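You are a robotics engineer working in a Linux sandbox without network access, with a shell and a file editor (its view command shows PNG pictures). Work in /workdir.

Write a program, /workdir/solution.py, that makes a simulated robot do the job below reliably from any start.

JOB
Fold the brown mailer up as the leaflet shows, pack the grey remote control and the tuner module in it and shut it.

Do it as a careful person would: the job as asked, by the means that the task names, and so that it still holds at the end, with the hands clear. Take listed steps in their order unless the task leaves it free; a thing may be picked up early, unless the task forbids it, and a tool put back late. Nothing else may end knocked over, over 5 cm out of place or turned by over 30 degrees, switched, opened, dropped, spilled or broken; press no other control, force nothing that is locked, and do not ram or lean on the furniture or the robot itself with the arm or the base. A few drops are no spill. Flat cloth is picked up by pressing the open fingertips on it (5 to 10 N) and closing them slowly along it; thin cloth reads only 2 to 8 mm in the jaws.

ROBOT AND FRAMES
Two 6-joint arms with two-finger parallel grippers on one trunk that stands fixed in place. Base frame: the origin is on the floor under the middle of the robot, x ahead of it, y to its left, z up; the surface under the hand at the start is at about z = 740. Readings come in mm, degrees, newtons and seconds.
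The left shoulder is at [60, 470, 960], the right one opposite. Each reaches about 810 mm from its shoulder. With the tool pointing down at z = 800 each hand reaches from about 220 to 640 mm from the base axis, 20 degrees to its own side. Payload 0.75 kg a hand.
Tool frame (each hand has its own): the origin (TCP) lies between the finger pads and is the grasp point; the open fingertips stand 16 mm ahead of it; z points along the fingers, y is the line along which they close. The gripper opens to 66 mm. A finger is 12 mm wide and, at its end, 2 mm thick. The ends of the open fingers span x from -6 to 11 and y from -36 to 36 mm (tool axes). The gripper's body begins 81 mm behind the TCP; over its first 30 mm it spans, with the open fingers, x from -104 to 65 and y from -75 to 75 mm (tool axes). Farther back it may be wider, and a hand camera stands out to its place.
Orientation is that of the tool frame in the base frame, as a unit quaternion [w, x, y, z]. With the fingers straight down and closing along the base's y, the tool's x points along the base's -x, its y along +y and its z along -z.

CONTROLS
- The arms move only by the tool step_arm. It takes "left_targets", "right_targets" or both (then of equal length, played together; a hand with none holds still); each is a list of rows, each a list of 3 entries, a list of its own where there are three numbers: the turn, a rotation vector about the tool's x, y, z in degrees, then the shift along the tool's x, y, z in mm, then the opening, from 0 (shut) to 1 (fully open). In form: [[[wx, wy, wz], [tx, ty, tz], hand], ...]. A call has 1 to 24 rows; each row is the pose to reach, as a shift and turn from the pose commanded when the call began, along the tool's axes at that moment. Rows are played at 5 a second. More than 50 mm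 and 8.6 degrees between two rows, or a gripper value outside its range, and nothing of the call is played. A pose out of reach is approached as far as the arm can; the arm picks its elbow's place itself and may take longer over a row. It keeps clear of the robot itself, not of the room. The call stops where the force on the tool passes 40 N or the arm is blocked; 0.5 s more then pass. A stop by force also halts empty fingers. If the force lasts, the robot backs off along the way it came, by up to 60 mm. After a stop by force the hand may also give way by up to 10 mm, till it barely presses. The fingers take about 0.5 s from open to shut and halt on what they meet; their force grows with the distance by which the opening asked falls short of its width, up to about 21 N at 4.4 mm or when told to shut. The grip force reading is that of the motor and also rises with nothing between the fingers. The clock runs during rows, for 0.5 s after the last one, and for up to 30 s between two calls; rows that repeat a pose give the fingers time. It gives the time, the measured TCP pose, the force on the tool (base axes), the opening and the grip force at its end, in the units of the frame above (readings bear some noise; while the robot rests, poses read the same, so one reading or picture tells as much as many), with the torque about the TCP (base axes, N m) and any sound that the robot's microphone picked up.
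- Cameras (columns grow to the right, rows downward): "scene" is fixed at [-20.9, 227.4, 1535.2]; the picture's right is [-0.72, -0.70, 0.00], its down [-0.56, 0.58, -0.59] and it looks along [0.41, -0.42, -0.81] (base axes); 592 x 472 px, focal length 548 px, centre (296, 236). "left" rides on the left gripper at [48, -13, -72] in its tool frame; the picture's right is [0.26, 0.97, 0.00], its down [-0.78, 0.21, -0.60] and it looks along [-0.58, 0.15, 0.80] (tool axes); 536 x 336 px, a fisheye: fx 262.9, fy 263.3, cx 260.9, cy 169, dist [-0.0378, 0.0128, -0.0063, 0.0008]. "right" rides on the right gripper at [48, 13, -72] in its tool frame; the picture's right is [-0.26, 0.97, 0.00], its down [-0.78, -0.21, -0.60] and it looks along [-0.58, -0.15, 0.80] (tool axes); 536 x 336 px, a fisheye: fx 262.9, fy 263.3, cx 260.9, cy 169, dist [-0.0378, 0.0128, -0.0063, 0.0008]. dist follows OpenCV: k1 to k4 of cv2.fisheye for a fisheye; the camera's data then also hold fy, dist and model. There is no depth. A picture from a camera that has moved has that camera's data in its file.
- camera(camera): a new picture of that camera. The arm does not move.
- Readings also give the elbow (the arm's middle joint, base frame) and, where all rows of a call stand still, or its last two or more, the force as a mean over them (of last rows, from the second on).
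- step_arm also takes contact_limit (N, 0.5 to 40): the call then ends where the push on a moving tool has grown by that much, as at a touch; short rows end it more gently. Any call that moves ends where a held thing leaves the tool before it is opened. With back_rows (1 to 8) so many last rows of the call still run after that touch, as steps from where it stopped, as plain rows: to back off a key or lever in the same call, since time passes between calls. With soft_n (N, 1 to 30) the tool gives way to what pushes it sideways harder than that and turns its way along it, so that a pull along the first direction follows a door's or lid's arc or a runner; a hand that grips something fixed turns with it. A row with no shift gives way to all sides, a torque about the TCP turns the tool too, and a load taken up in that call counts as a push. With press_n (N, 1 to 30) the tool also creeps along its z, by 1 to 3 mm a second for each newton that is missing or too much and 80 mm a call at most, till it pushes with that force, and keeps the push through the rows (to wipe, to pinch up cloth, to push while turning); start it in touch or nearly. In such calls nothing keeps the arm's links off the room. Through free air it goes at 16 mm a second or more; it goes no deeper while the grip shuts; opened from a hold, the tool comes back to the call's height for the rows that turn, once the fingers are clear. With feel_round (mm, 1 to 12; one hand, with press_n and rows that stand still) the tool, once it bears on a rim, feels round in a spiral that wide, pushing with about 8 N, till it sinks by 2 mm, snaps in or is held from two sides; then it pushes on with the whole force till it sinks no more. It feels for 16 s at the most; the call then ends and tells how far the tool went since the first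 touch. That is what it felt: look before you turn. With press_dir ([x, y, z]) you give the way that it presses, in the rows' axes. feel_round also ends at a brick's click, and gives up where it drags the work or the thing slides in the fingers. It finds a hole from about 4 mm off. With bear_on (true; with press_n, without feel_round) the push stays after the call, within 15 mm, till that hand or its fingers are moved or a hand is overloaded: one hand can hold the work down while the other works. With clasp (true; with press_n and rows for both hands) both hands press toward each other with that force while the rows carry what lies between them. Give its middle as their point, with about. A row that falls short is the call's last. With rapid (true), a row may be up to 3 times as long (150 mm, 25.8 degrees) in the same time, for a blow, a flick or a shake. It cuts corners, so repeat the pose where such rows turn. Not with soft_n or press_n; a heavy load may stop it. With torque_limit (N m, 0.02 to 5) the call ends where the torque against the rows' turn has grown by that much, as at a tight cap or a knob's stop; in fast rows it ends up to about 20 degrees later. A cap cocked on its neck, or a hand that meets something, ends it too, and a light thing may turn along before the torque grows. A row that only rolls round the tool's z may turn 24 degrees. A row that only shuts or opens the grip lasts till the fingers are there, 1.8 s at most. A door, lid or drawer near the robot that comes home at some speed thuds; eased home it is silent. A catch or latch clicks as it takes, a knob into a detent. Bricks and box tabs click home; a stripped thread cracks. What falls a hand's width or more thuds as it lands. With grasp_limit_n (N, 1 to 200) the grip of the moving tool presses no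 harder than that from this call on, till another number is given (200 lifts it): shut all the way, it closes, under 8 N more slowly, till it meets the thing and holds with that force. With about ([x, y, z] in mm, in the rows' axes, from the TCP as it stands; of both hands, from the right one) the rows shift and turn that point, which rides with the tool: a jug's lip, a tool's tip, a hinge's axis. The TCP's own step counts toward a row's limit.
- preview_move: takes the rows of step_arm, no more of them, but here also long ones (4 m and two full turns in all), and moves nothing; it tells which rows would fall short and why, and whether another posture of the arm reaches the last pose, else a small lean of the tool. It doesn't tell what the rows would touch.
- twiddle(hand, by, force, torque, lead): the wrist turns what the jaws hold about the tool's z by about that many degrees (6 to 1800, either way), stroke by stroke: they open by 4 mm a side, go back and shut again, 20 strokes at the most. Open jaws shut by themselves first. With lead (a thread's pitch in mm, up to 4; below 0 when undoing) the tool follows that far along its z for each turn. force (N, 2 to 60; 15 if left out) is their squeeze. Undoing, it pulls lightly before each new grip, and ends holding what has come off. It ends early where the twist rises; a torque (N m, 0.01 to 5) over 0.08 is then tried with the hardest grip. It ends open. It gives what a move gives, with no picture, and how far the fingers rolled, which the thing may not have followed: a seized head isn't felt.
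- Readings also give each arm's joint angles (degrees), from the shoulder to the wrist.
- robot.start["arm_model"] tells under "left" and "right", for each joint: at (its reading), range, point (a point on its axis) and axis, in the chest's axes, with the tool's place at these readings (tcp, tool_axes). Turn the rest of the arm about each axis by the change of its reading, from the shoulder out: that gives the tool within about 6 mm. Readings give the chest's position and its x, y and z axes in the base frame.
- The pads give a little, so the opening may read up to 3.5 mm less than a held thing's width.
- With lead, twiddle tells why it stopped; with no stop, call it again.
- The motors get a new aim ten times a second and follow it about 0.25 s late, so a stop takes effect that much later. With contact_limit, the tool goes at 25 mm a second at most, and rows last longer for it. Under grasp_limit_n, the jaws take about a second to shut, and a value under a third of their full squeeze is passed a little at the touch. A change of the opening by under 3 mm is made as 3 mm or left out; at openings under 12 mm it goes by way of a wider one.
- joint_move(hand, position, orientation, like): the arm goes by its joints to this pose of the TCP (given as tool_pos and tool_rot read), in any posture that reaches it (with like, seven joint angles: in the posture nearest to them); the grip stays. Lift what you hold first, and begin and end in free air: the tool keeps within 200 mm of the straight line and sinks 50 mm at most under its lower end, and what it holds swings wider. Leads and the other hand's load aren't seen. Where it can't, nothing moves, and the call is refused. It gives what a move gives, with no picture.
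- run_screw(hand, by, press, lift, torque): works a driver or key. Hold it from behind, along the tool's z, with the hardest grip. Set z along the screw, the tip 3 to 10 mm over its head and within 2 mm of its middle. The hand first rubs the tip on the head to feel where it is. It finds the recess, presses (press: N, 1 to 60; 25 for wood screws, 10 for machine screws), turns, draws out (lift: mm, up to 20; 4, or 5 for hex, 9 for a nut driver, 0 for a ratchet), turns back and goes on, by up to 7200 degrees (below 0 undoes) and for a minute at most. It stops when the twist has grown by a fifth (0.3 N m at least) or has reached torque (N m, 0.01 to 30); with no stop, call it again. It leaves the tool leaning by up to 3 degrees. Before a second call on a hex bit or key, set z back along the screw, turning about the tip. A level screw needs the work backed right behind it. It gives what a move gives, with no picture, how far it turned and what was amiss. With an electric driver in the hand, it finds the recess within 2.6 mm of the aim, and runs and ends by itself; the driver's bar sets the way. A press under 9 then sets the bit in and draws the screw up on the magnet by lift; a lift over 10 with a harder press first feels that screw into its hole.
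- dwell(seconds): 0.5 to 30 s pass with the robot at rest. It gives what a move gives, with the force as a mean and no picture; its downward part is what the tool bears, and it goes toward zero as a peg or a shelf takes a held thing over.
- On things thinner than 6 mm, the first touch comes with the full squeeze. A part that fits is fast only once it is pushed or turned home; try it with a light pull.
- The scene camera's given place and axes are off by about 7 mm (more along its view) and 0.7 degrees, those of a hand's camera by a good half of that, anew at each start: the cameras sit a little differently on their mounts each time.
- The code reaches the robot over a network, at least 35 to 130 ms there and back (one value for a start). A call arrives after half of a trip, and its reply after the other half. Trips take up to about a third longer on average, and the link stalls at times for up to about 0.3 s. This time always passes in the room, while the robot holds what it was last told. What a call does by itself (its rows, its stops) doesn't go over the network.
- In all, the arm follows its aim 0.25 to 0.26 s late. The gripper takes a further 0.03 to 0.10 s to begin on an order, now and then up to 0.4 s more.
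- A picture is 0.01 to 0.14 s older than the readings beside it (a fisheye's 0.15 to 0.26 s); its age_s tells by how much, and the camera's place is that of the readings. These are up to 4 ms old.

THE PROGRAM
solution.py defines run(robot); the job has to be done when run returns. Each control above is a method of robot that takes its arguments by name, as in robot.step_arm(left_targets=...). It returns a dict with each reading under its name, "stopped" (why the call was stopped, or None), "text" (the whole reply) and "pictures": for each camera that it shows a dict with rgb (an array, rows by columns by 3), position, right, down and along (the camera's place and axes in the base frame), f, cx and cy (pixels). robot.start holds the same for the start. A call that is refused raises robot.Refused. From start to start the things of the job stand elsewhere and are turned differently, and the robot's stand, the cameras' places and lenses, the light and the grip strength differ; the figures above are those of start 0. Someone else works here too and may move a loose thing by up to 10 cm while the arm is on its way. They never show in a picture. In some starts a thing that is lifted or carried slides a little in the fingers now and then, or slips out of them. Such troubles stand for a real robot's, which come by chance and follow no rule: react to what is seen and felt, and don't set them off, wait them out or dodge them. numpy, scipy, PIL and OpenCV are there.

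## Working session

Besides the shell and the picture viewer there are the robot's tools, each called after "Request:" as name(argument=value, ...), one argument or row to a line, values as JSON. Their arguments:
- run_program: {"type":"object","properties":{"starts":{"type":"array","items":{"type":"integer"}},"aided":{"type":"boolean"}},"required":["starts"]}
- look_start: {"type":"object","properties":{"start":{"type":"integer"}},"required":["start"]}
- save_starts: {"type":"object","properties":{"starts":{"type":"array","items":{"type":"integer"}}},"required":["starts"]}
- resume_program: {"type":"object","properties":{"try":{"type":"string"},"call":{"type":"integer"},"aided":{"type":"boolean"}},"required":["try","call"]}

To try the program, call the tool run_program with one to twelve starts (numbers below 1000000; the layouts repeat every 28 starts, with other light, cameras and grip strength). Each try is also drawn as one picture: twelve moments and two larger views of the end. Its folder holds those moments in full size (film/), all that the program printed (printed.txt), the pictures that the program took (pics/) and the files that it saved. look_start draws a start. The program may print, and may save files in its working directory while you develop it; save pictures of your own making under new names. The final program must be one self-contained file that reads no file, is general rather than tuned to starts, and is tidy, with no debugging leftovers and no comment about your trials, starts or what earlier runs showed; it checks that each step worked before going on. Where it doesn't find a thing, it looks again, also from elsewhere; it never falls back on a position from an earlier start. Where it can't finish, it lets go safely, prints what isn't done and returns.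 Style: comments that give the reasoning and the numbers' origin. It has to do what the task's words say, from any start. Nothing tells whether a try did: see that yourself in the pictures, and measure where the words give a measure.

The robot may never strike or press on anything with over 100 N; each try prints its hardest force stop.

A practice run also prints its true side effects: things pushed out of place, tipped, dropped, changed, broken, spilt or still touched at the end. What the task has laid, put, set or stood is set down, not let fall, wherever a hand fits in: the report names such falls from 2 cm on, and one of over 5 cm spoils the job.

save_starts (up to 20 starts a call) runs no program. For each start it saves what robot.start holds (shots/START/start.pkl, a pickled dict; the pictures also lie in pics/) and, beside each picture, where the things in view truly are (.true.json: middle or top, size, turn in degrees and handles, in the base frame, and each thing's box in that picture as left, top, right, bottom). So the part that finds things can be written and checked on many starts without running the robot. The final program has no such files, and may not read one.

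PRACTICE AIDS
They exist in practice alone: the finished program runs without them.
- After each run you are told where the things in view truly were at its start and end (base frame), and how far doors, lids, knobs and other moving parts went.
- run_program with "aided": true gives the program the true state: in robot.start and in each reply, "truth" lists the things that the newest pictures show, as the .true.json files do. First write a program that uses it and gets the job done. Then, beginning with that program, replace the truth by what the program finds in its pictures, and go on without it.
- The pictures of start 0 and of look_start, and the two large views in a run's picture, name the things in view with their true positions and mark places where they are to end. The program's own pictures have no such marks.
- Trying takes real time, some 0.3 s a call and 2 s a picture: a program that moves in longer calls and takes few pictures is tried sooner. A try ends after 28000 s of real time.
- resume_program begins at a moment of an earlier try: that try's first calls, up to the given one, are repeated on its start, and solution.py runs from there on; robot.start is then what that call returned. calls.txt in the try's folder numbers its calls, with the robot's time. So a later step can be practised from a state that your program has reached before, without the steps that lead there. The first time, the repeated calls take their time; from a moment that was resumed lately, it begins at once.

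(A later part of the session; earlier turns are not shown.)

Request:
run_program(
  starts=[38,39,40,41,42,44],
  aided=true,
)

```text
start 38: the program ran to its end; ended at 1191 s after 543 calls; force stops 0; side effects: none; picture: runs/109_start38/film.png
truly, at the start (base frame, mm): brown mailer middle [372.0, -4.0, 741.0], turned -90.0 degrees; grey remote control middle [371.0, -353.0, 749.0], turned 87.0 degrees; brown mailer inside top [376.0, -3.0, 743.0], turned -90.0 degrees; tuner module middle [395.0, 300.0, 748.0], turned 51.0 degrees; brown mailer left outer wall middle [371.0, 120.0, 741.0], turned to -0.0 degrees (shut 90.0, open 0.0); brown mailer left wall top middle [370.0, 154.0, 741.0], turned to 0.0 degrees (shut 90.0, open 0.0); brown mailer left front ear middle [285.0, 111.0, 741.0], turned to -0.0 degrees (shut 90.0, open 0.0); brown mailer left inner wall middle [370.0, 188.0, 741.0], turned to 0.0 degrees (shut 90.0, open 0.0); brown mailer left back ear middle [456.0, 112.0, 741.0], turned to 0.0 degrees (shut 90.0, open 0.0); brown mailer front wall middle [285.0, -4.0, 741.0], turned to 0.0 degrees (shut 90.0, open 0.0); brown mailer right front ear middle [287.0, -119.0, 741.0], turned to -0.0 degrees (shut 90.0, open 0.0); brown mailer back wall middle [459.0, -3.0, 741.0], turned to -0.0 degrees (shut 90.0, open 0.0); brown mailer right outer wall middle [372.0, -128.0, 741.0], turned to -0.0 degrees (shut 90.0, open 0.0); lens brush middle [325.0, 377.0, 789.0], turned -90.0 degrees; brown mailer right wall top middle [373.0, -161.0, 741.0], turned to 0.0 degrees (shut 90.0, open 0.0); brown mailer left lid wing middle [544.0, 102.0, 741.0], turned to 0.0 degrees (shut 90.0, open 0.0)
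truly, at the end (base frame, mm): brown mailer middle [365.0, -3.0, 741.0], turned -92.0 degrees; grey remote control middle [396.0, 2.0, 752.0], turned 177.0 degrees; brown mailer inside top [369.0, -3.0, 743.0], turned -92.0 degrees; tuner module middle [334.0, -9.0, 751.0], turned 176.0 degrees; lens brush middle [325.0, 377.0, 789.0], turned -90.0 degrees; air blower middle [400.0, 377.0, 796.0], turned -90.0 degrees; swab tube middle [475.0, 377.0, 785.0], turned -90.0 degrees; brown mailer right lid wing middle [395.0, -86.0, 858.0], turned to 91.3 degrees (shut 90.0, open 0.0); brown mailer left lid wing middle [401.0, 77.0, 858.0], turned to 91.7 degrees (shut 90.0, open 0.0); screen cleaner middle [550.0, 377.0, 792.0], turned -90.0 degrees; brown mailer right wall top middle [362.0, -93.0, 803.0], turned to 89.5 degrees (shut 90.0, open 0.0); brown mailer left wall top middle [368.0, 87.0, 803.0], turned to 85.2 degrees (shut 90.0, open 0.0); brown mailer right outer wall middle [362.0, -97.0, 772.0], turned to 89.5 degrees (shut 90.0, open 0.0); brown mailer left outer wall middle [369.0, 90.0, 772.0], turned to 89.6 degrees (shut 90.0, open 0.0); brown mailer left front ear middle [337.0, 88.0, 771.0], turned to 89.5 degrees (shut 90.0, open 0.0); brown mailer right inner wall middle [363.0, -90.0, 773.0], turned to 89.8 degrees (shut 90.0, open 0.0)
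truly, parts that move: brown mailer left outer wall turns from 90 (shut) to 0 (open) degrees: -0 at the start, -0.1 to 90.4 on the way, 89.6 at the end; brown mailer left wall top turns from 90 (shut) to 0 (open) degrees: 0 at the start, -0.2 to 92.2 on the way, 85.2 at the end; brown mailer left front ear turns from 90 (shut) to 0 (open) degrees: -0 at the start, -0 to 159.6 on the way, 89.5 at the end; brown mailer left inner wall turns from 90 (shut) to 0 (open) degrees: 0 at the start, 0 to 109.6 on the way, 94.1 at the end; brown mailer left back ear turns from 90 (shut) to 0 (open) degrees: 0 at the start, 0 to 158.3 on the way, 89.5 at the end; brown mailer front wall turns from 90 (shut) to 0 (open) degrees: 0 at the start, 0 to 92 on the way, 90 at the end; brown mailer right front ear turns from 90 (shut) to 0 (open) degrees: -0 at the start, -0.1 to 157.9 on the way, 89.5 at the end; brown mailer back wall turns from 90 (shut) to 0 (open) degrees: -0 at the start, -0 to 91.1 on the way, 90.8 at the end
#443 TROUBLE ['crease_left:1750', 'crease_lid:1741'] Trouble('the tuck or the left wing does not stay folded')
#475 TROUBLE ['crease_left:1750', 'crease_lid:1741'] Trouble('the tuck or the left wing does not stay folded')
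#507 TROUBLE ['crease_left:1750', 'crease_lid:1741'] Trouble('the tuck or the left wing does not stay folded')
#539 TROUBLE ['crease_left:1750', 'crease_lid:1741'] Trouble('the tuck or the left wing does not stay folded')
#543 GAVE UP crease_left the tuck or the left wing does not stay folded

start 39: the program ran to its end; ended at 1087 s after 495 calls; force stops 1, the hardest at 40 N; side effects: none; picture: runs/109_start39/film.png
truly, at the start (base frame, mm): brown mailer middle [340.0, 21.0, 741.0], turned -67.0 degrees; grey remote control middle [476.0, -299.0, 749.0], turned 159.0 degrees; brown mailer inside top [344.0, 22.0, 743.0], turned -67.0 degrees; tuner module middle [535.0, 278.0, 748.0], turned 138.0 degrees; brown mailer right wall top middle [401.0, -125.0, 741.0], turned to 0.0 degrees (shut 90.0, open 0.0); brown mailer right inner wall middle [413.0, -156.0, 741.0], turned to 0.0 degrees (shut 90.0, open 0.0); brown mailer right outer wall middle [388.0, -94.0, 741.0], turned to -0.0 degrees (shut 90.0, open 0.0); brown mailer right front ear middle [305.0, -118.0, 741.0], turned to -0.0 degrees (shut 90.0, open 0.0); brown mailer right back ear middle [463.0, -53.0, 741.0], turned to 0.0 degrees (shut 90.0, open 0.0); brown mailer front wall middle [260.0, -13.0, 741.0], turned to 0.0 degrees (shut 90.0, open 0.0); brown mailer left back ear middle [375.0, 160.0, 741.0], turned to 0.0 degrees (shut 90.0, open 0.0); brown mailer back wall middle [420.0, 54.0, 741.0], turned to -0.0 degrees (shut 90.0, open 0.0); brown mailer right lid wing middle [540.0, -10.0, 741.0], turned to 0.0 degrees (shut 90.0, open 0.0); brown mailer left wall top middle [279.0, 166.0, 741.0], turned to 0.0 degrees (shut 90.0, open 0.0); brown mailer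 left outer wall middle [292.0, 135.0, 741.0], turned to -0.0 degrees (shut 90.0, open 0.0); brown mailer left inner wall middle [267.0, 197.0, 741.0], turned to 0.0 degrees (shut 90.0, open 0.0)
truly, at the end (base frame, mm): brown mailer middle [354.0, -9.0, 741.0], turned -91.0 degrees; grey remote control middle [387.0, -3.0, 752.0], turned -1.0 degrees; brown mailer inside top [358.0, -9.0, 743.0], turned -91.0 degrees; tuner module middle [337.0, -3.0, 751.0], turned 1.0 degrees; lens brush middle [325.0, 427.0, 789.0], turned -90.0 degrees; air blower middle [400.0, 427.0, 796.0], turned -90.0 degrees; swab tube middle [475.0, 427.0, 785.0], turned -90.0 degrees; brown mailer right wall top middle [353.0, -99.0, 803.0], turned to 89.7 degrees (shut 90.0, open 0.0); brown mailer left wall top middle [356.0, 81.0, 802.0], turned to 93.5 degrees (shut 90.0, open 0.0); brown mailer right outer wall middle [353.0, -103.0, 772.0], turned to 89.5 degrees (shut 90.0, open 0.0); screen cleaner middle [550.0, 427.0, 792.0], turned -90.0 degrees; brown mailer right inner wall middle [353.0, -95.0, 773.0], turned to 89.7 degrees (shut 90.0, open 0.0); brown mailer right lid wing middle [354.0, -90.0, 778.0], turned to 92.5 degrees (shut 90.0, open 0.0); brown mailer left outer wall middle [356.0, 85.0, 772.0], turned to 89.6 degrees (shut 90.0, open 0.0); brown mailer left inner wall middle [356.0, 77.0, 772.0], turned to 85.9 degrees (shut 90.0, open 0.0); brown mailer left lid wing middle [356.0, 72.0, 778.0], turned to 91.9 degrees (shut 90.0, open 0.0)
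truly, parts that move: brown mailer right wall top turns from 90 (shut) to 0 (open) degrees: 0 at the start, -0.1 to 92.7 on the way, 89.7 at the end; brown mailer right inner wall turns from 90 (shut) to 0 (open) degrees: 0 at the start, -0.1 to 112.4 on the way, 89.7 at the end; brown mailer right outer wall turns from 90 (shut) to 0 (open) degrees: -0 at the start, -0.1 to 90.4 on the way, 89.5 at the end; brown mailer right front ear turns from 90 (shut) to 0 (open) degrees: -0 at the start, -0 to 159.2 on the way, 89.5 at the end; brown mailer right back ear turns from 90 (shut) to 0 (open) degrees: 0 at the start, 0 to 158 on the way, 89.5 at the end; brown mailer front wall turns from 90 (shut) to 0 (open) degrees: 0 at the start, 0 to 92.2 on the way, 89.2 at the end; brown mailer left back ear turns from 90 (shut) to 0 (open) degrees: 0 at the start, 0 to 156.7 on the way, 89.5 at the end; brown mailer back wall turns from 90 (shut) to 0 (open) degrees: -0 at the start, -0 to 91.3 on the way, 91 at the end
, 'after_stop:704'] Trouble('stopped in row 2 (left hand): the force on the tool passed its limit at 40 N (the readings are from after the stop); the 
ok

start 40: the program ran to its end; ended at 1088 s after 505 calls; force stops 0; side effects: none; picture: runs/109_start40/film.png
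truly, at the start (base frame, mm): brown mailer middle [354.0, -31.0, 741.0], turned -109.0 degrees; grey remote control middle [354.0, -326.0, 749.0], turned -74.0 degrees; brown mailer inside top [358.0, -32.0, 743.0], turned -109.0 degrees; tuner module middle [350.0, 245.0, 748.0], turned -54.0 degrees; brown mailer left front ear middle [310.0, 105.0, 741.0], turned to -0.0 degrees (shut 90.0, open 0.0); brown mailer front wall middle [272.0, -3.0, 741.0], turned to 0.0 degrees (shut 90.0, open 0.0); brown mailer right back ear middle [399.0, -167.0, 741.0], turned to 0.0 degrees (shut 90.0, open 0.0); brown mailer right inner wall middle [293.0, -212.0, 741.0], turned to 0.0 degrees (shut 90.0, open 0.0); brown mailer right wall top middle [304.0, -180.0, 741.0], turned to 0.0 degrees (shut 90.0, open 0.0); brown mailer right outer wall middle [314.0, -148.0, 741.0], turned to -0.0 degrees (shut 90.0, open 0.0); brown mailer left outer wall middle [394.0, 87.0, 741.0], turned to -0.0 degrees (shut 90.0, open 0.0); brown mailer left wall top middle [405.0, 119.0, 741.0], turned to 0.0 degrees (shut 90.0, open 0.0); brown mailer right lid wing middle [485.0, -185.0, 741.0], turned to 0.0 degrees (shut 90.0, open 0.0); brown mailer left inner wall middle [415.0, 150.0, 741.0], turned to 0.0 degrees (shut 90.0, open 0.0); brown mailer right front ear middle [236.0, -112.0, 741.0], turned to -0.0 degrees (shut 90.0, open 0.0); brown mailer back wall middle [437.0, -59.0, 741.0], turned to -0.0 degrees (shut 90.0, open 0.0)
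truly, at the end (base frame, mm): brown mailer middle [357.0, 0.0, 741.0], turned -91.0 degrees; grey remote control middle [386.0, 7.0, 752.0], turned 0.0 degrees; brown mailer inside top [361.0, 0.0, 743.0], turned -91.0 degrees; tuner module middle [327.0, -6.0, 751.0], turned 178.0 degrees; lens brush middle [325.0, 427.0, 789.0], turned -90.0 degrees; air blower middle [400.0, 427.0, 796.0], turned -90.0 degrees; swab tube middle [475.0, 427.0, 785.0], turned -90.0 degrees; brown mailer right wall top middle [355.0, -90.0, 803.0], turned to 88.0 degrees (shut 90.0, open 0.0); brown mailer left wall top middle [359.0, 90.0, 803.0], turned to 88.7 degrees (shut 90.0, open 0.0); brown mailer right outer wall middle [355.0, -94.0, 772.0], turned to 89.5 degrees (shut 90.0, open 0.0); screen cleaner middle [550.0, 427.0, 792.0], turned -90.0 degrees; brown mailer right inner wall middle [355.0, -86.0, 773.0], turned to 91.4 degrees (shut 90.0, open 0.0); brown mailer right lid wing middle [356.0, -82.0, 778.0], turned to 91.5 degrees (shut 90.0, open 0.0); brown mailer left outer wall middle [359.0, 93.0, 772.0], turned to 89.5 degrees (shut 90.0, open 0.0); brown mailer left inner wall middle [359.0, 86.0, 773.0], turned to 90.6 degrees (shut 90.0, open 0.0); brown mailer left lid wing middle [359.0, 81.0, 778.0], turned to 91.6 degrees (shut 90.0, open 0.0)
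truly, parts that move: brown mailer left front ear turns from 90 (shut) to 0 (open) degrees: -0 at the start, -0 to 159.1 on the way, 89.5 at the end; brown mailer front wall turns from 90 (shut) to 0 (open) degrees: 0 at the start, 0 to 92.3 on the way, 89.3 at the end; brown mailer right back ear turns from 90 (shut) to 0 (open) degrees: 0 at the start, 0 to 155.7 on the way, 89.5 at the end; brown mailer right inner wall turns from 90 (shut) to 0 (open) degrees: 0 at the start, 0 to 110.5 on the way, 91.4 at the end; brown mailer right wall top turns from 90 (shut) to 0 (open) degrees: 0 at the start, 0 to 90.6 on the way, 88 at the end; brown mailer right outer wall turns from 90 (shut) to 0 (open) degrees: -0 at the start, -0.1 to 90.4 on the way, 89.5 at the end; brown mailer left outer wall turns from 90 (shut) to 0 (open) degrees: -0 at the start, -0 to 90.4 on the way, 89.5 at the end; brown mailer left wall top turns from 90 (shut) to 0 (open) degrees: 0 at the start, 0 to 93.3 on the way, 88.7 at the end
ok

start 41: the program ran to its end; ended at 169 s after 163 calls; force stops 0; side effects: none; picture: runs/109_start41/film.png
truly, at the start (base frame, mm): brown mailer middle [349.0, -31.0, 741.0], turned -90.0 degrees; grey remote control middle [447.0, -281.0, 749.0], turned 134.0 degrees; brown mailer inside top [353.0, -31.0, 743.0], turned -90.0 degrees; tuner module middle [579.0, 234.0, 748.0], turned -170.0 degrees; caddy middle [430.0, 583.0, 754.0], turned -90.0 degrees; brown mailer right front ear middle [264.0, -146.0, 741.0], turned to -0.0 degrees (shut 90.0, open 0.0); brown mailer front wall middle [263.0, -31.0, 741.0], turned to 0.0 degrees (shut 90.0, open 0.0); brown mailer right outer wall middle [349.0, -155.0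, 741.0], turned to -0.0 degrees (shut 90.0, open 0.0); brown mailer right wall top middle [349.0, -189.0, 741.0], turned to 0.0 degrees (shut 90.0, open 0.0); brown mailer right inner wall middle [349.0, -222.0, 741.0], turned to 0.0 degrees (shut 90.0, open 0.0); brown mailer right back ear middle [435.0, -146.0, 741.0], turned to 0.0 degrees (shut 90.0, open 0.0); leaflet middle [745.0, 783.0, 873.0], turned -90.0 degrees; brown mailer back wall middle [437.0, -31.0, 741.0], turned to -0.0 degrees (shut 90.0, open 0.0); brown mailer left front ear middle [264.0, 84.0, 741.0], turned to -0.0 degrees (shut 90.0, open 0.0); brown mailer left outer wall middle [349.0, 93.0, 741.0], turned to -0.0 degrees (shut 90.0, open 0.0); brown mailer left wall top middle [349.0, 127.0, 741.0], turned to 0.0 degrees (shut 90.0, open 0.0)
truly, at the end (base frame, mm): brown mailer middle [349.0, -31.0, 741.0], turned -90.0 degrees; grey remote control middle [447.0, -281.0, 749.0], turned 134.0 degrees; brown mailer inside top [353.0, -31.0, 743.0], turned -90.0 degrees; tuner module middle [579.0, 234.0, 748.0], turned -170.0 degrees; lens brush middle [325.0, 427.0, 789.0], turned -90.0 degrees; air blower middle [400.0, 427.0, 796.0], turned -90.0 degrees; swab tube middle [475.0, 427.0, 785.0], turned -90.0 degrees; brown mailer right inner wall middle [349.0, -222.0, 741.0], turned to 0.0 degrees (shut 90.0, open 0.0); brown mailer right wall top middle [349.0, -189.0, 741.0], turned to 0.0 degrees (shut 90.0, open 0.0); brown mailer left inner wall middle [349.0, 160.0, 741.0], turned to 0.0 degrees (shut 90.0, open 0.0); brown mailer right outer wall middle [349.0, -155.0, 741.0], turned to -0.0 degrees (shut 90.0, open 0.0); brown mailer right front ear middle [264.0, -146.0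, 741.0], turned to -0.0 degrees (shut 90.0, open 0.0); screen cleaner middle [550.0, 427.0, 792.0], turned -90.0 degrees; brown mailer left wall top middle [349.0, 127.0, 741.0], turned to 0.0 degrees (shut 90.0, open 0.0); brown mailer right back ear middle [435.0, -146.0, 741.0], turned to 0.0 degrees (shut 90.0, open 0.0); brown mailer left outer wall middle [349.0, 93.0, 741.0], turned to -0.0 degrees (shut 90.0, open 0.0)
truly, parts that move: brown mailer right front ear turns from 90 (shut) to 0 (open) degrees: -0 at the start, -0 to -0 on the way, -0 at the end; brown mailer front wall turns from 90 (shut) to 0 (open) degrees: 0 at the start, 0 to 0 on the way, 0 at the end; brown mailer right outer wall turns from 90 (shut) to 0 (open) degrees: -0 at the start, -0 to -0 on the way, -0 at the end; brown mailer right wall top turns from 90 (shut) to 0 (open) degrees: 0 at the start, 0 to 0 on the way, 0 at the end; brown mailer right inner wall turns from 90 (shut) to 0 (open) degrees: 0 at the start, 0 to 0 on the way, 0 at the end; brown mailer right back ear turns from 90 (shut) to 0 (open) degrees: 0 at the start, 0 to 0 on the way, 0 at the end; brown mailer back wall turns from 90 (shut) to 0 (open) degrees: -0 at the start, -0 to -0 on the way, -0 at the end; brown mailer left front ear turns from 90 (shut) to 0 (open) degrees: -0 at the start, -0 to -0 on the way, -0 at the end
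#57 TROUBLE ['make_room:1143', 'bring_blank:1131', 'clear_table:1091', 'locate_goods:968'] Trouble('the tuner module was not found')
#91 TROUBLE ['make_room:1143', 'bring_blank:1131', 'clear_table:1091', 'locate_goods:968'] Trouble('the tuner module was not found')
#125 TROUBLE ['make_room:1143', 'bring_blank:1131', 'clear_table:1091', 'locate_goods:968'] Trouble('the tuner module was not found')
#159 TROUBLE ['make_room:1143', 'bring_blank:1131', 'clear_table:1091', 'locate_goods:968'] Trouble('the tuner module was not found')
#163 GAVE UP make_room the tuner module was not found

start 42: the program ran to its end; ended at 1031 s after 475 calls; force stops 0; side effects: none; picture: runs/109_start42/film.png
truly, at the start (base frame, mm): brown mailer middle [330.0, 7.0, 741.0], turned -72.0 degrees; grey remote control middle [467.0, -293.0, 749.0], turned -180.0 degrees; brown mailer inside top [334.0, 9.0, 743.0], turned -72.0 degrees; tuner module middle [473.0, 278.0, 748.0], turned -141.0 degrees; brown mailer left back ear middle [377.0, 143.0, 741.0], turned to 0.0 degrees (shut 90.0, open 0.0); brown mailer right outer wall middle [367.0, -111.0, 741.0], turned to -0.0 degrees (shut 90.0, open 0.0); brown mailer right wall top middle [378.0, -143.0, 741.0], turned to 0.0 degrees (shut 90.0, open 0.0); brown mailer right front ear middle [283.0, -128.0, 741.0], turned to -0.0 degrees (shut 90.0, open 0.0); brown mailer left wall top middle [282.0, 158.0, 741.0], turned to 0.0 degrees (shut 90.0, open 0.0); brown mailer left lid wing middle [463.0, 159.0, 741.0], turned to 0.0 degrees (shut 90.0, open 0.0); brown mailer left inner wall middle [272.0, 189.0, 741.0], turned to 0.0 degrees (shut 90.0, open 0.0); brown mailer left outer wall middle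 [292.0, 125.0, 741.0], turned to -0.0 degrees (shut 90.0, open 0.0); brown mailer right inner wall middle [388.0, -175.0, 741.0], turned to 0.0 degrees (shut 90.0, open 0.0); brown mailer right back ear middle [446.0, -76.0, 741.0], turned to 0.0 degrees (shut 90.0, open 0.0); brown mailer front wall middle [247.0, -19.0, 741.0], turned to 0.0 degrees (shut 90.0, open 0.0); brown mailer back wall middle [413.0, 34.0, 741.0], turned to -0.0 degrees (shut 90.0, open 0.0)
truly, at the end (base frame, mm): brown mailer middle [354.0, -3.0, 741.0], turned -91.0 degrees; grey remote control middle [386.0, 3.0, 752.0], turned 178.0 degrees; brown mailer inside top [358.0, -3.0, 743.0], turned -91.0 degrees; tuner module middle [325.0, -9.0, 751.0], turned 179.0 degrees; lens brush middle [325.0, 427.0, 789.0], turned -90.0 degrees; air blower middle [400.0, 427.0, 796.0], turned -90.0 degrees; swab tube middle [475.0, 427.0, 785.0], turned -90.0 degrees; brown mailer right wall top middle [352.0, -93.0, 802.0], turned to 90.6 degrees (shut 90.0, open 0.0); brown mailer left wall top middle [356.0, 87.0, 802.0], turned to 93.8 degrees (shut 90.0, open 0.0); screen cleaner middle [550.0, 427.0, 792.0], turned -90.0 degrees; brown mailer right outer wall middle [352.0, -97.0, 772.0], turned to 89.5 degrees (shut 90.0, open 0.0); brown mailer left outer wall middle [356.0, 90.0, 772.0], turned to 89.6 degrees (shut 90.0, open 0.0); brown mailer right inner wall middle [352.0, -89.0, 772.0], turned to 88.8 degrees (shut 90.0, open 0.0); brown mailer right lid wing middle [353.0, -84.0, 778.0], turned to 91.7 degrees (shut 90.0, open 0.0); brown mailer left inner wall middle [355.0, 83.0, 772.0], turned to 85.5 degrees (shut 90.0, open 0.0); brown mailer left lid wing middle [356.0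, 78.0, 778.0], turned to 92.9 degrees (shut 90.0, open 0.0)
truly, parts that move: brown mailer left back ear turns from 90 (shut) to 0 (open) degrees: 0 at the start, 0 to 158.3 on the way, 89.5 at the end; brown mailer right outer wall turns from 90 (shut) to 0 (open) degrees: -0 at the start, -0.1 to 90.4 on the way, 89.5 at the end; brown mailer right wall top turns from 90 (shut) to 0 (open) degrees: 0 at the start, 0 to 93.6 on the way, 90.6 at the end; brown mailer right front ear turns from 90 (shut) to 0 (open) degrees: -0 at the start, -0.1 to 158.7 on the way, 89.5 at the end; brown mailer left wall top turns from 90 (shut) to 0 (open) degrees: 0 at the start, 0 to 100.3 on the way, 93.8 at the end; brown mailer left lid wing turns from 90 (shut) to 0 (open) degrees: 0 at the start, 0 to 172 on the way, 92.9 at the end; brown mailer left inner wall turns from 90 (shut) to 0 (open) degrees: 0 at the start, -0.1 to 109.4 on the way, 85.5 at the end; brown mailer left outer wall turns from 90 (shut) to 0 (open) degrees: -0 at the start, -0.1 to 90.4 on the way, 89.6 at the end
ok

start 44: the program ran to its end; ended at 1236 s after 591 calls; force stops 0; side effects: none; picture: runs/109_start44/film.png
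truly, at the start (base frame, mm): brown mailer middle [347.0, -30.0, 741.0], turned -86.0 degrees; grey remote control middle [384.0, -312.0, 749.0], turned 68.0 degrees; brown mailer inside top [351.0, -30.0, 743.0], turned -86.0 degrees; tuner module middle [364.0, 293.0, 748.0], turned 118.0 degrees; brown mailer right wall top middle [356.0, -187.0, 741.0], turned to 0.0 degrees (shut 90.0, open 0.0); brown mailer right inner wall middle [359.0, -221.0, 741.0], turned to 0.0 degrees (shut 90.0, open 0.0); brown mailer right outer wall middle [354.0, -154.0, 741.0], turned to -0.0 degrees (shut 90.0, open 0.0); brown mailer right back ear middle [439.0, -139.0, 741.0], turned to 0.0 degrees (shut 90.0, open 0.0); brown mailer right front ear middle [268.0, -150.0, 741.0], turned to -0.0 degrees (shut 90.0, open 0.0); brown mailer left wall top middle [337.0, 128.0, 741.0], turned to 0.0 degrees (shut 90.0, open 0.0); brown mailer left outer wall middle [339.0, 94.0, 741.0], turned to -0.0 degrees (shut 90.0, open 0.0); brown mailer left inner wall middle [335.0, 161.0, 741.0], turned to 0.0 degrees (shut 90.0, open 0.0); brown mailer right lid wing middle [526.0, -123.0, 741.0], turned to 0.0 degrees (shut 90.0, open 0.0); brown mailer left front ear middle [254.0, 79.0, 741.0], turned to -0.0 degrees (shut 90.0, open 0.0); brown mailer left back ear middle [425.0, 90.0, 741.0], turned to 0.0 degrees (shut 90.0, open 0.0); brown mailer back wall middle [434.0, -24.0, 741.0], turned to -0.0 degrees (shut 90.0, open 0.0)
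truly, at the end (base frame, mm): brown mailer middle [361.0, -4.0, 741.0], turned -91.0 degrees; grey remote control middle [393.0, 2.0, 752.0], turned 0.0 degrees; tuner module middle [333.0, -9.0, 751.0], turned -179.0 degrees; lens brush middle [325.0, 427.0, 789.0], turned -90.0 degrees; air blower middle [400.0, 427.0, 796.0], turned -90.0 degrees; swab tube middle [475.0, 427.0, 785.0], turned -90.0 degrees; brown mailer right wall top middle [360.0, -95.0, 803.0], turned to 89.3 degrees (shut 90.0, open 0.0); brown mailer left wall top middle [362.0, 86.0, 802.0], turned to 93.8 degrees (shut 90.0, open 0.0); screen cleaner middle [550.0, 427.0, 792.0], turned -90.0 degrees; brown mailer right outer wall middle [360.0, -98.0, 772.0], turned to 89.5 degrees (shut 90.0, open 0.0); brown mailer right inner wall middle [360.0, -91.0, 773.0], turned to 90.1 degrees (shut 90.0, open 0.0); brown mailer right lid wing middle [361.0, -86.0, 778.0], turned to 92.3 degrees (shut 90.0, open 0.0); brown mailer left outer wall middle [362.0, 89.0, 772.0], turned to 89.6 degrees (shut 90.0, open 0.0); brown mailer left inner wall middle [362.0, 82.0, 772.0], turned to 85.5 degrees (shut 90.0, open 0.0); brown mailer left lid wing middle [363.0, 77.0, 778.0], turned to 91.9 degrees (shut 90.0, open 0.0); caddy middle [430.0, 583.0, 754.0], turned -90.0 degrees
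truly, parts that move: brown mailer right wall top turns from 90 (shut) to 0 (open) degrees: 0 at the start, -0.8 to 92 on the way, 89.3 at the end; brown mailer right inner wall turns from 90 (shut) to 0 (open) degrees: 0 at the start, 0 to 110.3 on the way, 90.1 at the end; brown mailer right outer wall turns from 90 (shut) to 0 (open) degrees: -0 at the start, -0.1 to 90.4 on the way, 89.5 at the end; brown mailer right back ear turns from 90 (shut) to 0 (open) degrees: 0 at the start, 0 to 155.4 on the way, 89.5 at the end; brown mailer right front ear turns from 90 (shut) to 0 (open) degrees: -0 at the start, -0 to 158.4 on the way, 89.5 at the end; brown mailer left wall top turns from 90 (shut) to 0 (open) degrees: 0 at the start, 0 to 96.1 on the way, 93.8 at the end; brown mailer left outer wall turns from 90 (shut) to 0 (open) degrees: -0 at the start, -0.1 to 90.4 on the way, 89.6 at the end; brown mailer left inner wall turns from 90 (shut) to 0 (open) degrees: 0 at the start, 0 to 109.6 on the way, 85.5 at the end
:1050', 'carry:1019', 'trace:725', 'play:1994', 'play:664', 'orders_for:649', 'next_order:605'] Trouble('the left hand cannot reach [372. 292. 771.]')
:1050', 'carry:1019', 'trace:725', 'play:1994', 'play:664', 'orders_for:649', 'next_order:605'] Trouble('the left hand cannot reach [374. 293. 783.]')
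ok
```

```bash
cd /workdir; cat src/f_setup.py; cat sv.py; grep -E 'SURVEY crease|MARK|TROUB' runs/109_start38/say.txt | tail -22 | cut -c1-230
```

```text
# ------------------------------------------------------------------------- the table and the goods

# Where the mailer is worked on. Nearer, the hands meet the robot's deck; farther or to a side,
# they do not reach across it.
WORK_X, WORK_Y = 376, -10


def scan_table(bench, shift=0):
    """Views from three places of either hand, so that together they see past the fingers."""
    views = []
    for x, y in ((380, 440), (270, 190), (330, 330)):
        bench.play({arm: arm.swing(Row(pose((x + shift, (y - shift) * arm.sign, 1000), aim(-10 * arm.sign, 90)), 1.0))
                    for arm in bench.arms})
        views += [bench.look(arm) for arm in bench.arms]
    return views


def map_table(bench, views):
    """Note how far the green mat is free: up to the leaflet's foot, and to a neighbour's place on the left."""
    blank = Plan.cover(mailer_faces(bench.B, {})[::2], 12)
    bench.mat = Plan.filled((Plan.mean(views, lambda view: view.green, 0) > .5) | blank, 40)
    bench.left_edge = Plan.Y[(bench.mat & (abs(Plan.X - 450) < 150)).mean(1) > .2].max()
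    ahead = ~bench.mat & (Plan.X > 500)
    bench.room = np.median([Plan.X[0, row].min(initial=800) for row in ahead[abs(Plan.Y[:, 0]) < 90]])
    bench.area = bench.mat | (Plan.X > 260) & (Plan.X < bench.room - 15) & (Plan.Y < bench.left_edge + 45)
    bench.home = on_table(min(WORK_X, bench.room - END_X - 8), WORK_Y, 0)


def locate_goods(bench, names, views=None):
    """Find goods on the table, roughly."""
    for shift in (0, 45, -30):
        views = views or scan_table(bench, shift)
        allowed = bench.area & ~Plan.cover(mailer_faces(bench.B, bench.angles)[:1])
        # The remote comes first: the tuner's shape would fit on it too, but not the other way round.
        for name in sorted(names):
            score, T = find_block(views, GOODS[name], allowed)
            if score < .6:
                break
            bench.goods[name] = T
            allowed &= ~Plan.cover(block_faces(T, GOODS[name]), 20)
        else:
            return
        views = None
    raise Trouble(f'the {name} was not found')


def over_block(T, turn, height, back=0.0, grip=1.0):
    """The row for fingers pointing down across a block at T, their tips at a height over its foot."""
    R = aim(turn, 90)
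    return Row(T @ pose(height * Z_AXIS + back * R[:, 0] - TIP[2] * R[:, 2], R), grip)


def best_turn(arm, *places):
    """Which way round the hand takes a block: the one that leaves the joints most room."""
    return max((90, -90), key=lambda turn: min(arm.margin(over_block(T, turn, height, back).pose) for T in places
                                               for height, back in ((6, 0), (100, 60))))


def hand_for(bench, name):
    return bench.left if bench.goods[name][1, 3] > bench.B[1, 3] else bench.right


def holds(arm):
    return arm.load and arm.width > GOODS[arm.load][0] - 8 and not arm.row.grip


def pick(bench, name):
    """Take a good by its sides; returns the arm."""
    size = GOODS[name]
    for _ in range(4):
        T, arm = bench.goods[name], hand_for(bench, name)
        turn = best_turn(arm, T)
        # From the first pose the fingers hide nothing of it; the second shows it is still there.
        bench.travel(arm, over_block(T, turn, 100, 60), wait=1)
        view = bench.look(arm)
        _, T = find_block([view], size, np.hypot(Plan.X - T[0, 3], Plan.Y - T[1, 3]) < 40)
        T, fit = fit_block(view, T if T[:3, 0] @ bench.goods[name][:3, 0] > 0 else T @ planar((0, 0, 180)), size)
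        if fit.share > .5:
            bench.go(arm, over_block(T, turn, 45), wait=1)
            T, fit = fit_block(bench.look(arm), T, size)
        if fit.share > .5:
            bench.go(arm, over_block(T, turn, 22), over_block(T, turn, 6), mm=8, wait=1)
            bench.grip(arm, 0.0, grasp_limit_n=200)
            if abs(arm.width - size[0]) < 5:
                bench.goods[name], arm.load = T, name
                return arm
            bench.grip(arm, 1.0)
        bench.rise(arm, 90)
        locate_goods(bench, bench.goods)
    raise Trouble(f'the {name} could not be picked up')


def carry(bench, arm, rows):
    """Play rows with a good in the hand, and make sure that it is still there."""
    bench.trace(arm, rows)
    if not holds(arm):
        raise Slipped(f'the {arm.load} slipped')


def set_down(bench, arm, T):
    """Lower the good in the hand onto the table at T, from just above."""
    turn = min((90, -90), key=lambda turn: gap(over_block(T, turn, 0).pose, arm.row.pose)[1])
    carry(bench, arm, arm.line([over_block(T, turn, height, grip=0.0) for height in (36, 12)], mm=15))
    bench.go(arm, over_block(T, turn, 5, grip=0.0), mm=3, wait=1)
    bench.goods[arm.load], arm.load = T, None
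    bench.grip(arm, 1.0)
    bench.rise(arm, 90)


def put_back(bench, arm):
    """Return the good in the hand to where it was taken from, passing over the mailer's walls."""
    T = bench.goods[arm.load]
    height = max(TABLE + 135 - arm.row.pose[2, 3], 0)
    carry(bench, arm, arm.line([Row(pose(height * Z_AXIS) @ arm.row.pose, 0.0)], mm=15))
    carry(bench, arm, arm.swing(over_block(T, best_turn(arm, T), 120, grip=0.0)))
    set_down(bench, arm, T)


def move_good(bench, name, spot):
    """Carry a good to a free spot, 3 cm over the table so that it has not far to fall."""
    arm = pick(bench, name)
    T = bench.goods[name]
    turn = best_turn(arm, T)
    goal = max((on_table(*spot, yaw_of(T) + d) for d in range(-75, 76, 15)),
               key=lambda G: min(arm.margin(over_block(G, turn, 6).pose), 20) - abs(G[0, 1]) * 5)
    carry(bench, arm, arm.line([over_block(T, turn, 36, grip=0.0)], mm=15))
    set_down(bench, arm, goal)


# --------------------------------------------------------------------------------- making room

def slide_path(B, goal, room):
    """Poses of the blank on its way, 5 mm or less apart; the lid's end stays short of room."""
    rim = np.concatenate(mailer_faces(np.eye(4), {}))
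    start, end = (vec(*T[:2, 3], yaw_of(T)) for T in (B, goal))
    path = []
    for x, y, yaw in np.linspace(start, end, int(norm((end - start) * (1, 1, 2)) / 5) + 2):
        path.append(on_table(min(x, room - 4 - (rim @ rot(Z_AXIS, yaw)[0]).max()), y, yaw))
    return path


def needed_room(path):
    """Cells of the plan that the blank passes over or that the fingers need beside it."""
    sides = apply(path[-1], [(x, y, 0) for x, y in ((-130, 180), (-70, 275), (45, 275), (125, 180),
                                                    (125, -180), (45, -275), (-70, -275), (-130, -180))])
    return Plan.cover([face for B in path[::2] + path[-1:] for face in mailer_faces(B, {})[::2]], 15) | Plan.cover([sides])


def free_spot(bench, name, needed):
    """The nearest place for a good on its own side: clear of the work, of the mat's edges, and easy to reach."""
    T, length = bench.goods[name], GOODS[name][1]
    others = Plan.cover([block_faces(P, GOODS[other])[0] for other, P in bench.goods.items() if other != name], 30)
    free = bench.area & (Plan.Y < bench.left_edge) & ~needed & ~others
    space = cv2.distanceTransform(free.astype(np.uint8), cv2.DIST_L2, 5) * Plan.CELL
    reach = np.hypot(Plan.X - 60, Plan.Y - 470 * np.sign(T[1, 3] - bench.B[1, 3]))
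    merit = (np.minimum(space, length / 2 + 22) - .05 * np.hypot(Plan.X - T[0, 3], Plan.Y - T[1, 3])
             - np.maximum(reach - 570, 0) - np.maximum(310 - Plan.X, 0))
    spot = np.unravel_index(merit.argmax(), merit.shape)
    return Plan.X[spot], Plan.Y[spot]


def clear_table(bench):
    """Move the goods out of the blank's way and of the place for the work."""
    views = scan_table(bench)
    map_table(bench, views)
    for _ in range(5):
        locate_goods(bench, GOODS, views)
        needed = needed_room(slide_path(bench.B, bench.home, bench.room))
        in_way = [name for name, T in bench.goods.items() if (Plan.cover(block_faces(T, GOODS[name])) & needed).any()]
        if not in_way:
            return
        for name in in_way:
            move_good(bench, name, free_spot(bench, name, needed))
        views = None
    raise Trouble('no room could be made for the mailer')


def slide_blank(bench, goal, room=np.inf):
    """Draw the blank to a goal with a fingertip on either side wall."""
    for _ in range(5):
        if bench.is_near(goal, 7, 2.5):
            return
        path = [bench.B] + slide_path(bench.B, goal, room)[1:]

        def touch(arm, B, height, force=np.zeros(3)):
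            R = aim(-90 * arm.sign, 62)
            return Row(pose(apply(B, (20, 128 * arm.sign, CARD + sole(R, 0) + height)) - R @ TIP, R), 0.0, force)

        def pull(arm, last, B):
            # The card rubs on the mat with 0.4 of the fingers' 5 N.
            way = (touch(arm, B, 0).pose - touch(arm, last, 0).pose)[:3, 3]
            return touch(arm, B, 0, 2 * way / (norm(way) + .5) - 5 * Z_AXIS)

        bench.play({arm: arm.swing(touch(arm, path[0], 80)) for arm in bench.arms})
        bench.play({arm: arm.line([touch(arm, path[0], 8)], mm=15) for arm in bench.arms})
        bench.play({arm: [touch(arm, path[0], 0, -f * Z_AXIS) for f in (0, 2, 4, 5)]
                    + [pull(arm, a, b) for a, b in zip(path, path[1:])] for arm in bench.arms})
        bench.play({arm: [touch(arm, path[-1], 0, -f * Z_AXIS) for f in (5, 5, 2, 0)]
                    + arm.line([touch(arm, path[-1], 90)]) for arm in bench.arms})
        bench.B = path[-1]
        bench.park(bench.left)
        bench.survey(bench.right)
    raise Trouble('the mailer could not be drawn into place')


def bring_blank(bench):
    clear_table(bench)
    slide_blank(bench, bench.home, bench.room)
    bench.park(*bench.arms)


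def set_up(bench):
    bench.park(*bench.arms)
    bench.find_blank()
    bench.calibrate(FIRST_SIGHTS)


def make_room(bench):
    bring_blank(bench)
    bench.calibrate(CLOSE_SIGHTS)
"""sv.py run[_start] calls... : sheet of logged views with overlays (yellow: estimate, red: truth)"""
import sys,glob,pickle,os
exec(''.join(open(f).read() for f in sorted(glob.glob('/workdir/src/[a-c]_*.py'))))
from tools import mosaic
np.set_printoptions(precision=1,suppress=True,linewidth=200)
def rd(r): 
    n,_,s=str(r).partition('_'); return sorted(glob.glob(f'/workdir/runs/{int(n):03d}_start{s or "*"}'))[0]
def load(r): return pickle.load(open(rd(r)+'/log.pkl','rb'))
def view(e):
    v=View(e['picture'],e['camera']); m=e['seen'].astype(np.float32)*v.seen; v.seen=m
    for k in('mat','card','grey','card_only','ground','green'): setattr(v,k,getattr(v,k)*m)
    return v
def draw(im,v,faces,col,k):
    for f in faces:
        if (apply(inv(v.camera),f)[:,2]>3).all(): cv2.polylines(im,[(((v.project(f)+.5)*k-.5)*16).astype(np.int32)],True,col,1,cv2.LINE_AA,4)
def image(e,mode='o',k=1):
    v=view(e); im=np.clip(e['picture']['rgb'][...,::-1].astype(float)**.8*3.2,0,255).astype(np.uint8)
    if 'c' in mode: im=(np.dstack([v.grey,v.mat+v.grey*.6,v.card])*255).clip(0,255).astype(np.uint8)
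    im=cv2.resize(im,None,fx=k,fy=k,interpolation=cv2.INTER_CUBIC if k>1 else cv2.INTER_AREA)
    if 't' in mode and e['tB'] is not None: draw(im,v,mailer_faces(e['tB'],e['tang'])[1::2],(0,0,255),k)
    if 'o' in mode and e['B'] is not None: draw(im,v,mailer_faces(e.get('fitB',e['B']),e.get('fit',e['angles']))[1::2],(0,255,255),k)
    cv2.putText(im,f"{e['n']}{e['cam'][0]}",(3,14),0,.5,(0,255,255),1); return im
if __name__=='__main__':
    ims=[]; mode=os.environ.get('M','o'); k=float(os.environ.get('K',1))
    for a in sys.argv[1:]:
        r,_,c=a.partition(':'); L=load(r); ims+=[image(e,mode,k) for e in L if not c or str(e['n']) in c.split(',')]
    mosaic(ims,'/workdir/v/a.png',int(os.environ.get('C',3)),1)
#184 MARK prepare_right t 372.4 real 195 
#201 MARK tilt_back t 409.0 real 212 
#218 MARK tilt_front t 444.1 real 226 
#281 MARK fold_right t 600.3 real 301 
#343 MARK fold_left t 748.3 real 387 
#370 MARK pack_tuner t 803.8 real 408 
#389 MARK pack_remote t 838.5 real 422 
#398 SURVEY crease_lid:4 r True n244 s0.80 e0.33 B [361.  -0.  -0.] off [-1.8 -0.3  0.7] ltop=91/85 rfear=84/90 rbear=84/90
#419 SURVEY crease_lid:11 l True n166 s0.80 e0.19 B [360.   3.   1.] off [-1.7  1.1  0.9] tuck=34/60 ltop=91/85 rfear=84/90 rbear=84/90 rwin=92/92
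#420 MARK crease_right t 921.0 real 463 
#429 SURVEY crease_lid:4 l True n175 s0.66 e0.15 B [360.   1.   0.] off [-1.7  1.1  0.1] tuck=32/60 lfear=82/90 ltop=91/85 rfear=82/90 rbear=83/90
#442 SURVEY crease_lid:11 r True n142 s0.76 e0.22 B [362.  -3.  -1.] off [-1.3  0.3  0. ] back=96/90 tuck=24/60 lfear=82/90 ltop=91/85 lwin=92/92 rfear=83/90 rbear=81/90
#443 TROUBLE ['crease_left:1750', 'crease_lid:1741'] Trouble('the tuck or the left wing does not stay folded')
#459 SURVEY crease_lid:4 l True n160 s0.56 e0.21 B [362.  -1.  -1.] off [-1.4  1.8  0.3] front=83/90 back=100/90 tuck=0/60 lfear=82/90 rfear=83/90 rbear=81/90 rwin=103/91
#474 SURVEY crease_lid:11 r True n158 s0.92 e0.24 B [362.  -1.  -1.] off [-2.3  1.2  0. ] back=106/89 tuck=5/60 lfear=82/90 lout=96/90 rfear=81/90 rbear=79/90 rwin=101/91
#475 TROUBLE ['crease_left:1750', 'crease_lid:1741'] Trouble('the tuck or the left wing does not stay folded')
#491 SURVEY crease_lid:4 l True n161 s0.56 e0.20 B [362.  -1.  -0.] off [-1.4  0.7 -0.2] front=84/90 back=100/89 tuck=0/60 lfear=82/90 rfear=81/90 rbear=78/90 rwin=105/91
#506 SURVEY crease_lid:11 r True n176 s0.94 e0.24 B [362.  -3.  -1.] off [-1.7  1.5 -0.1] back=106/91 tuck=5/58 lfear=82/90 rfear=81/90 rbear=78/90 rwin=101/91
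#507 TROUBLE ['crease_left:1750', 'crease_lid:1741'] Trouble('the tuck or the left wing does not stay folded')
#523 SURVEY crease_lid:4 l True n136 s0.53 e0.22 B [363.  -2.  -1.] off [-1.8  1.2  0.4] back=100/91 tuck=0/58 lfear=84/90 rfear=81/90 rbear=78/90 rwin=103/91
#538 SURVEY crease_lid:11 r True n171 s0.93 e0.24 B [364.  -3.  -2.] off [-1.2  0.2  0.4] back=105/91 tuck=11/57 lfear=83/90 rfear=82/90 rbear=80/90 rwin=97/91
#539 TROUBLE ['crease_left:1750', 'crease_lid:1741'] Trouble('the tuck or the left wing does not stay folded')
```

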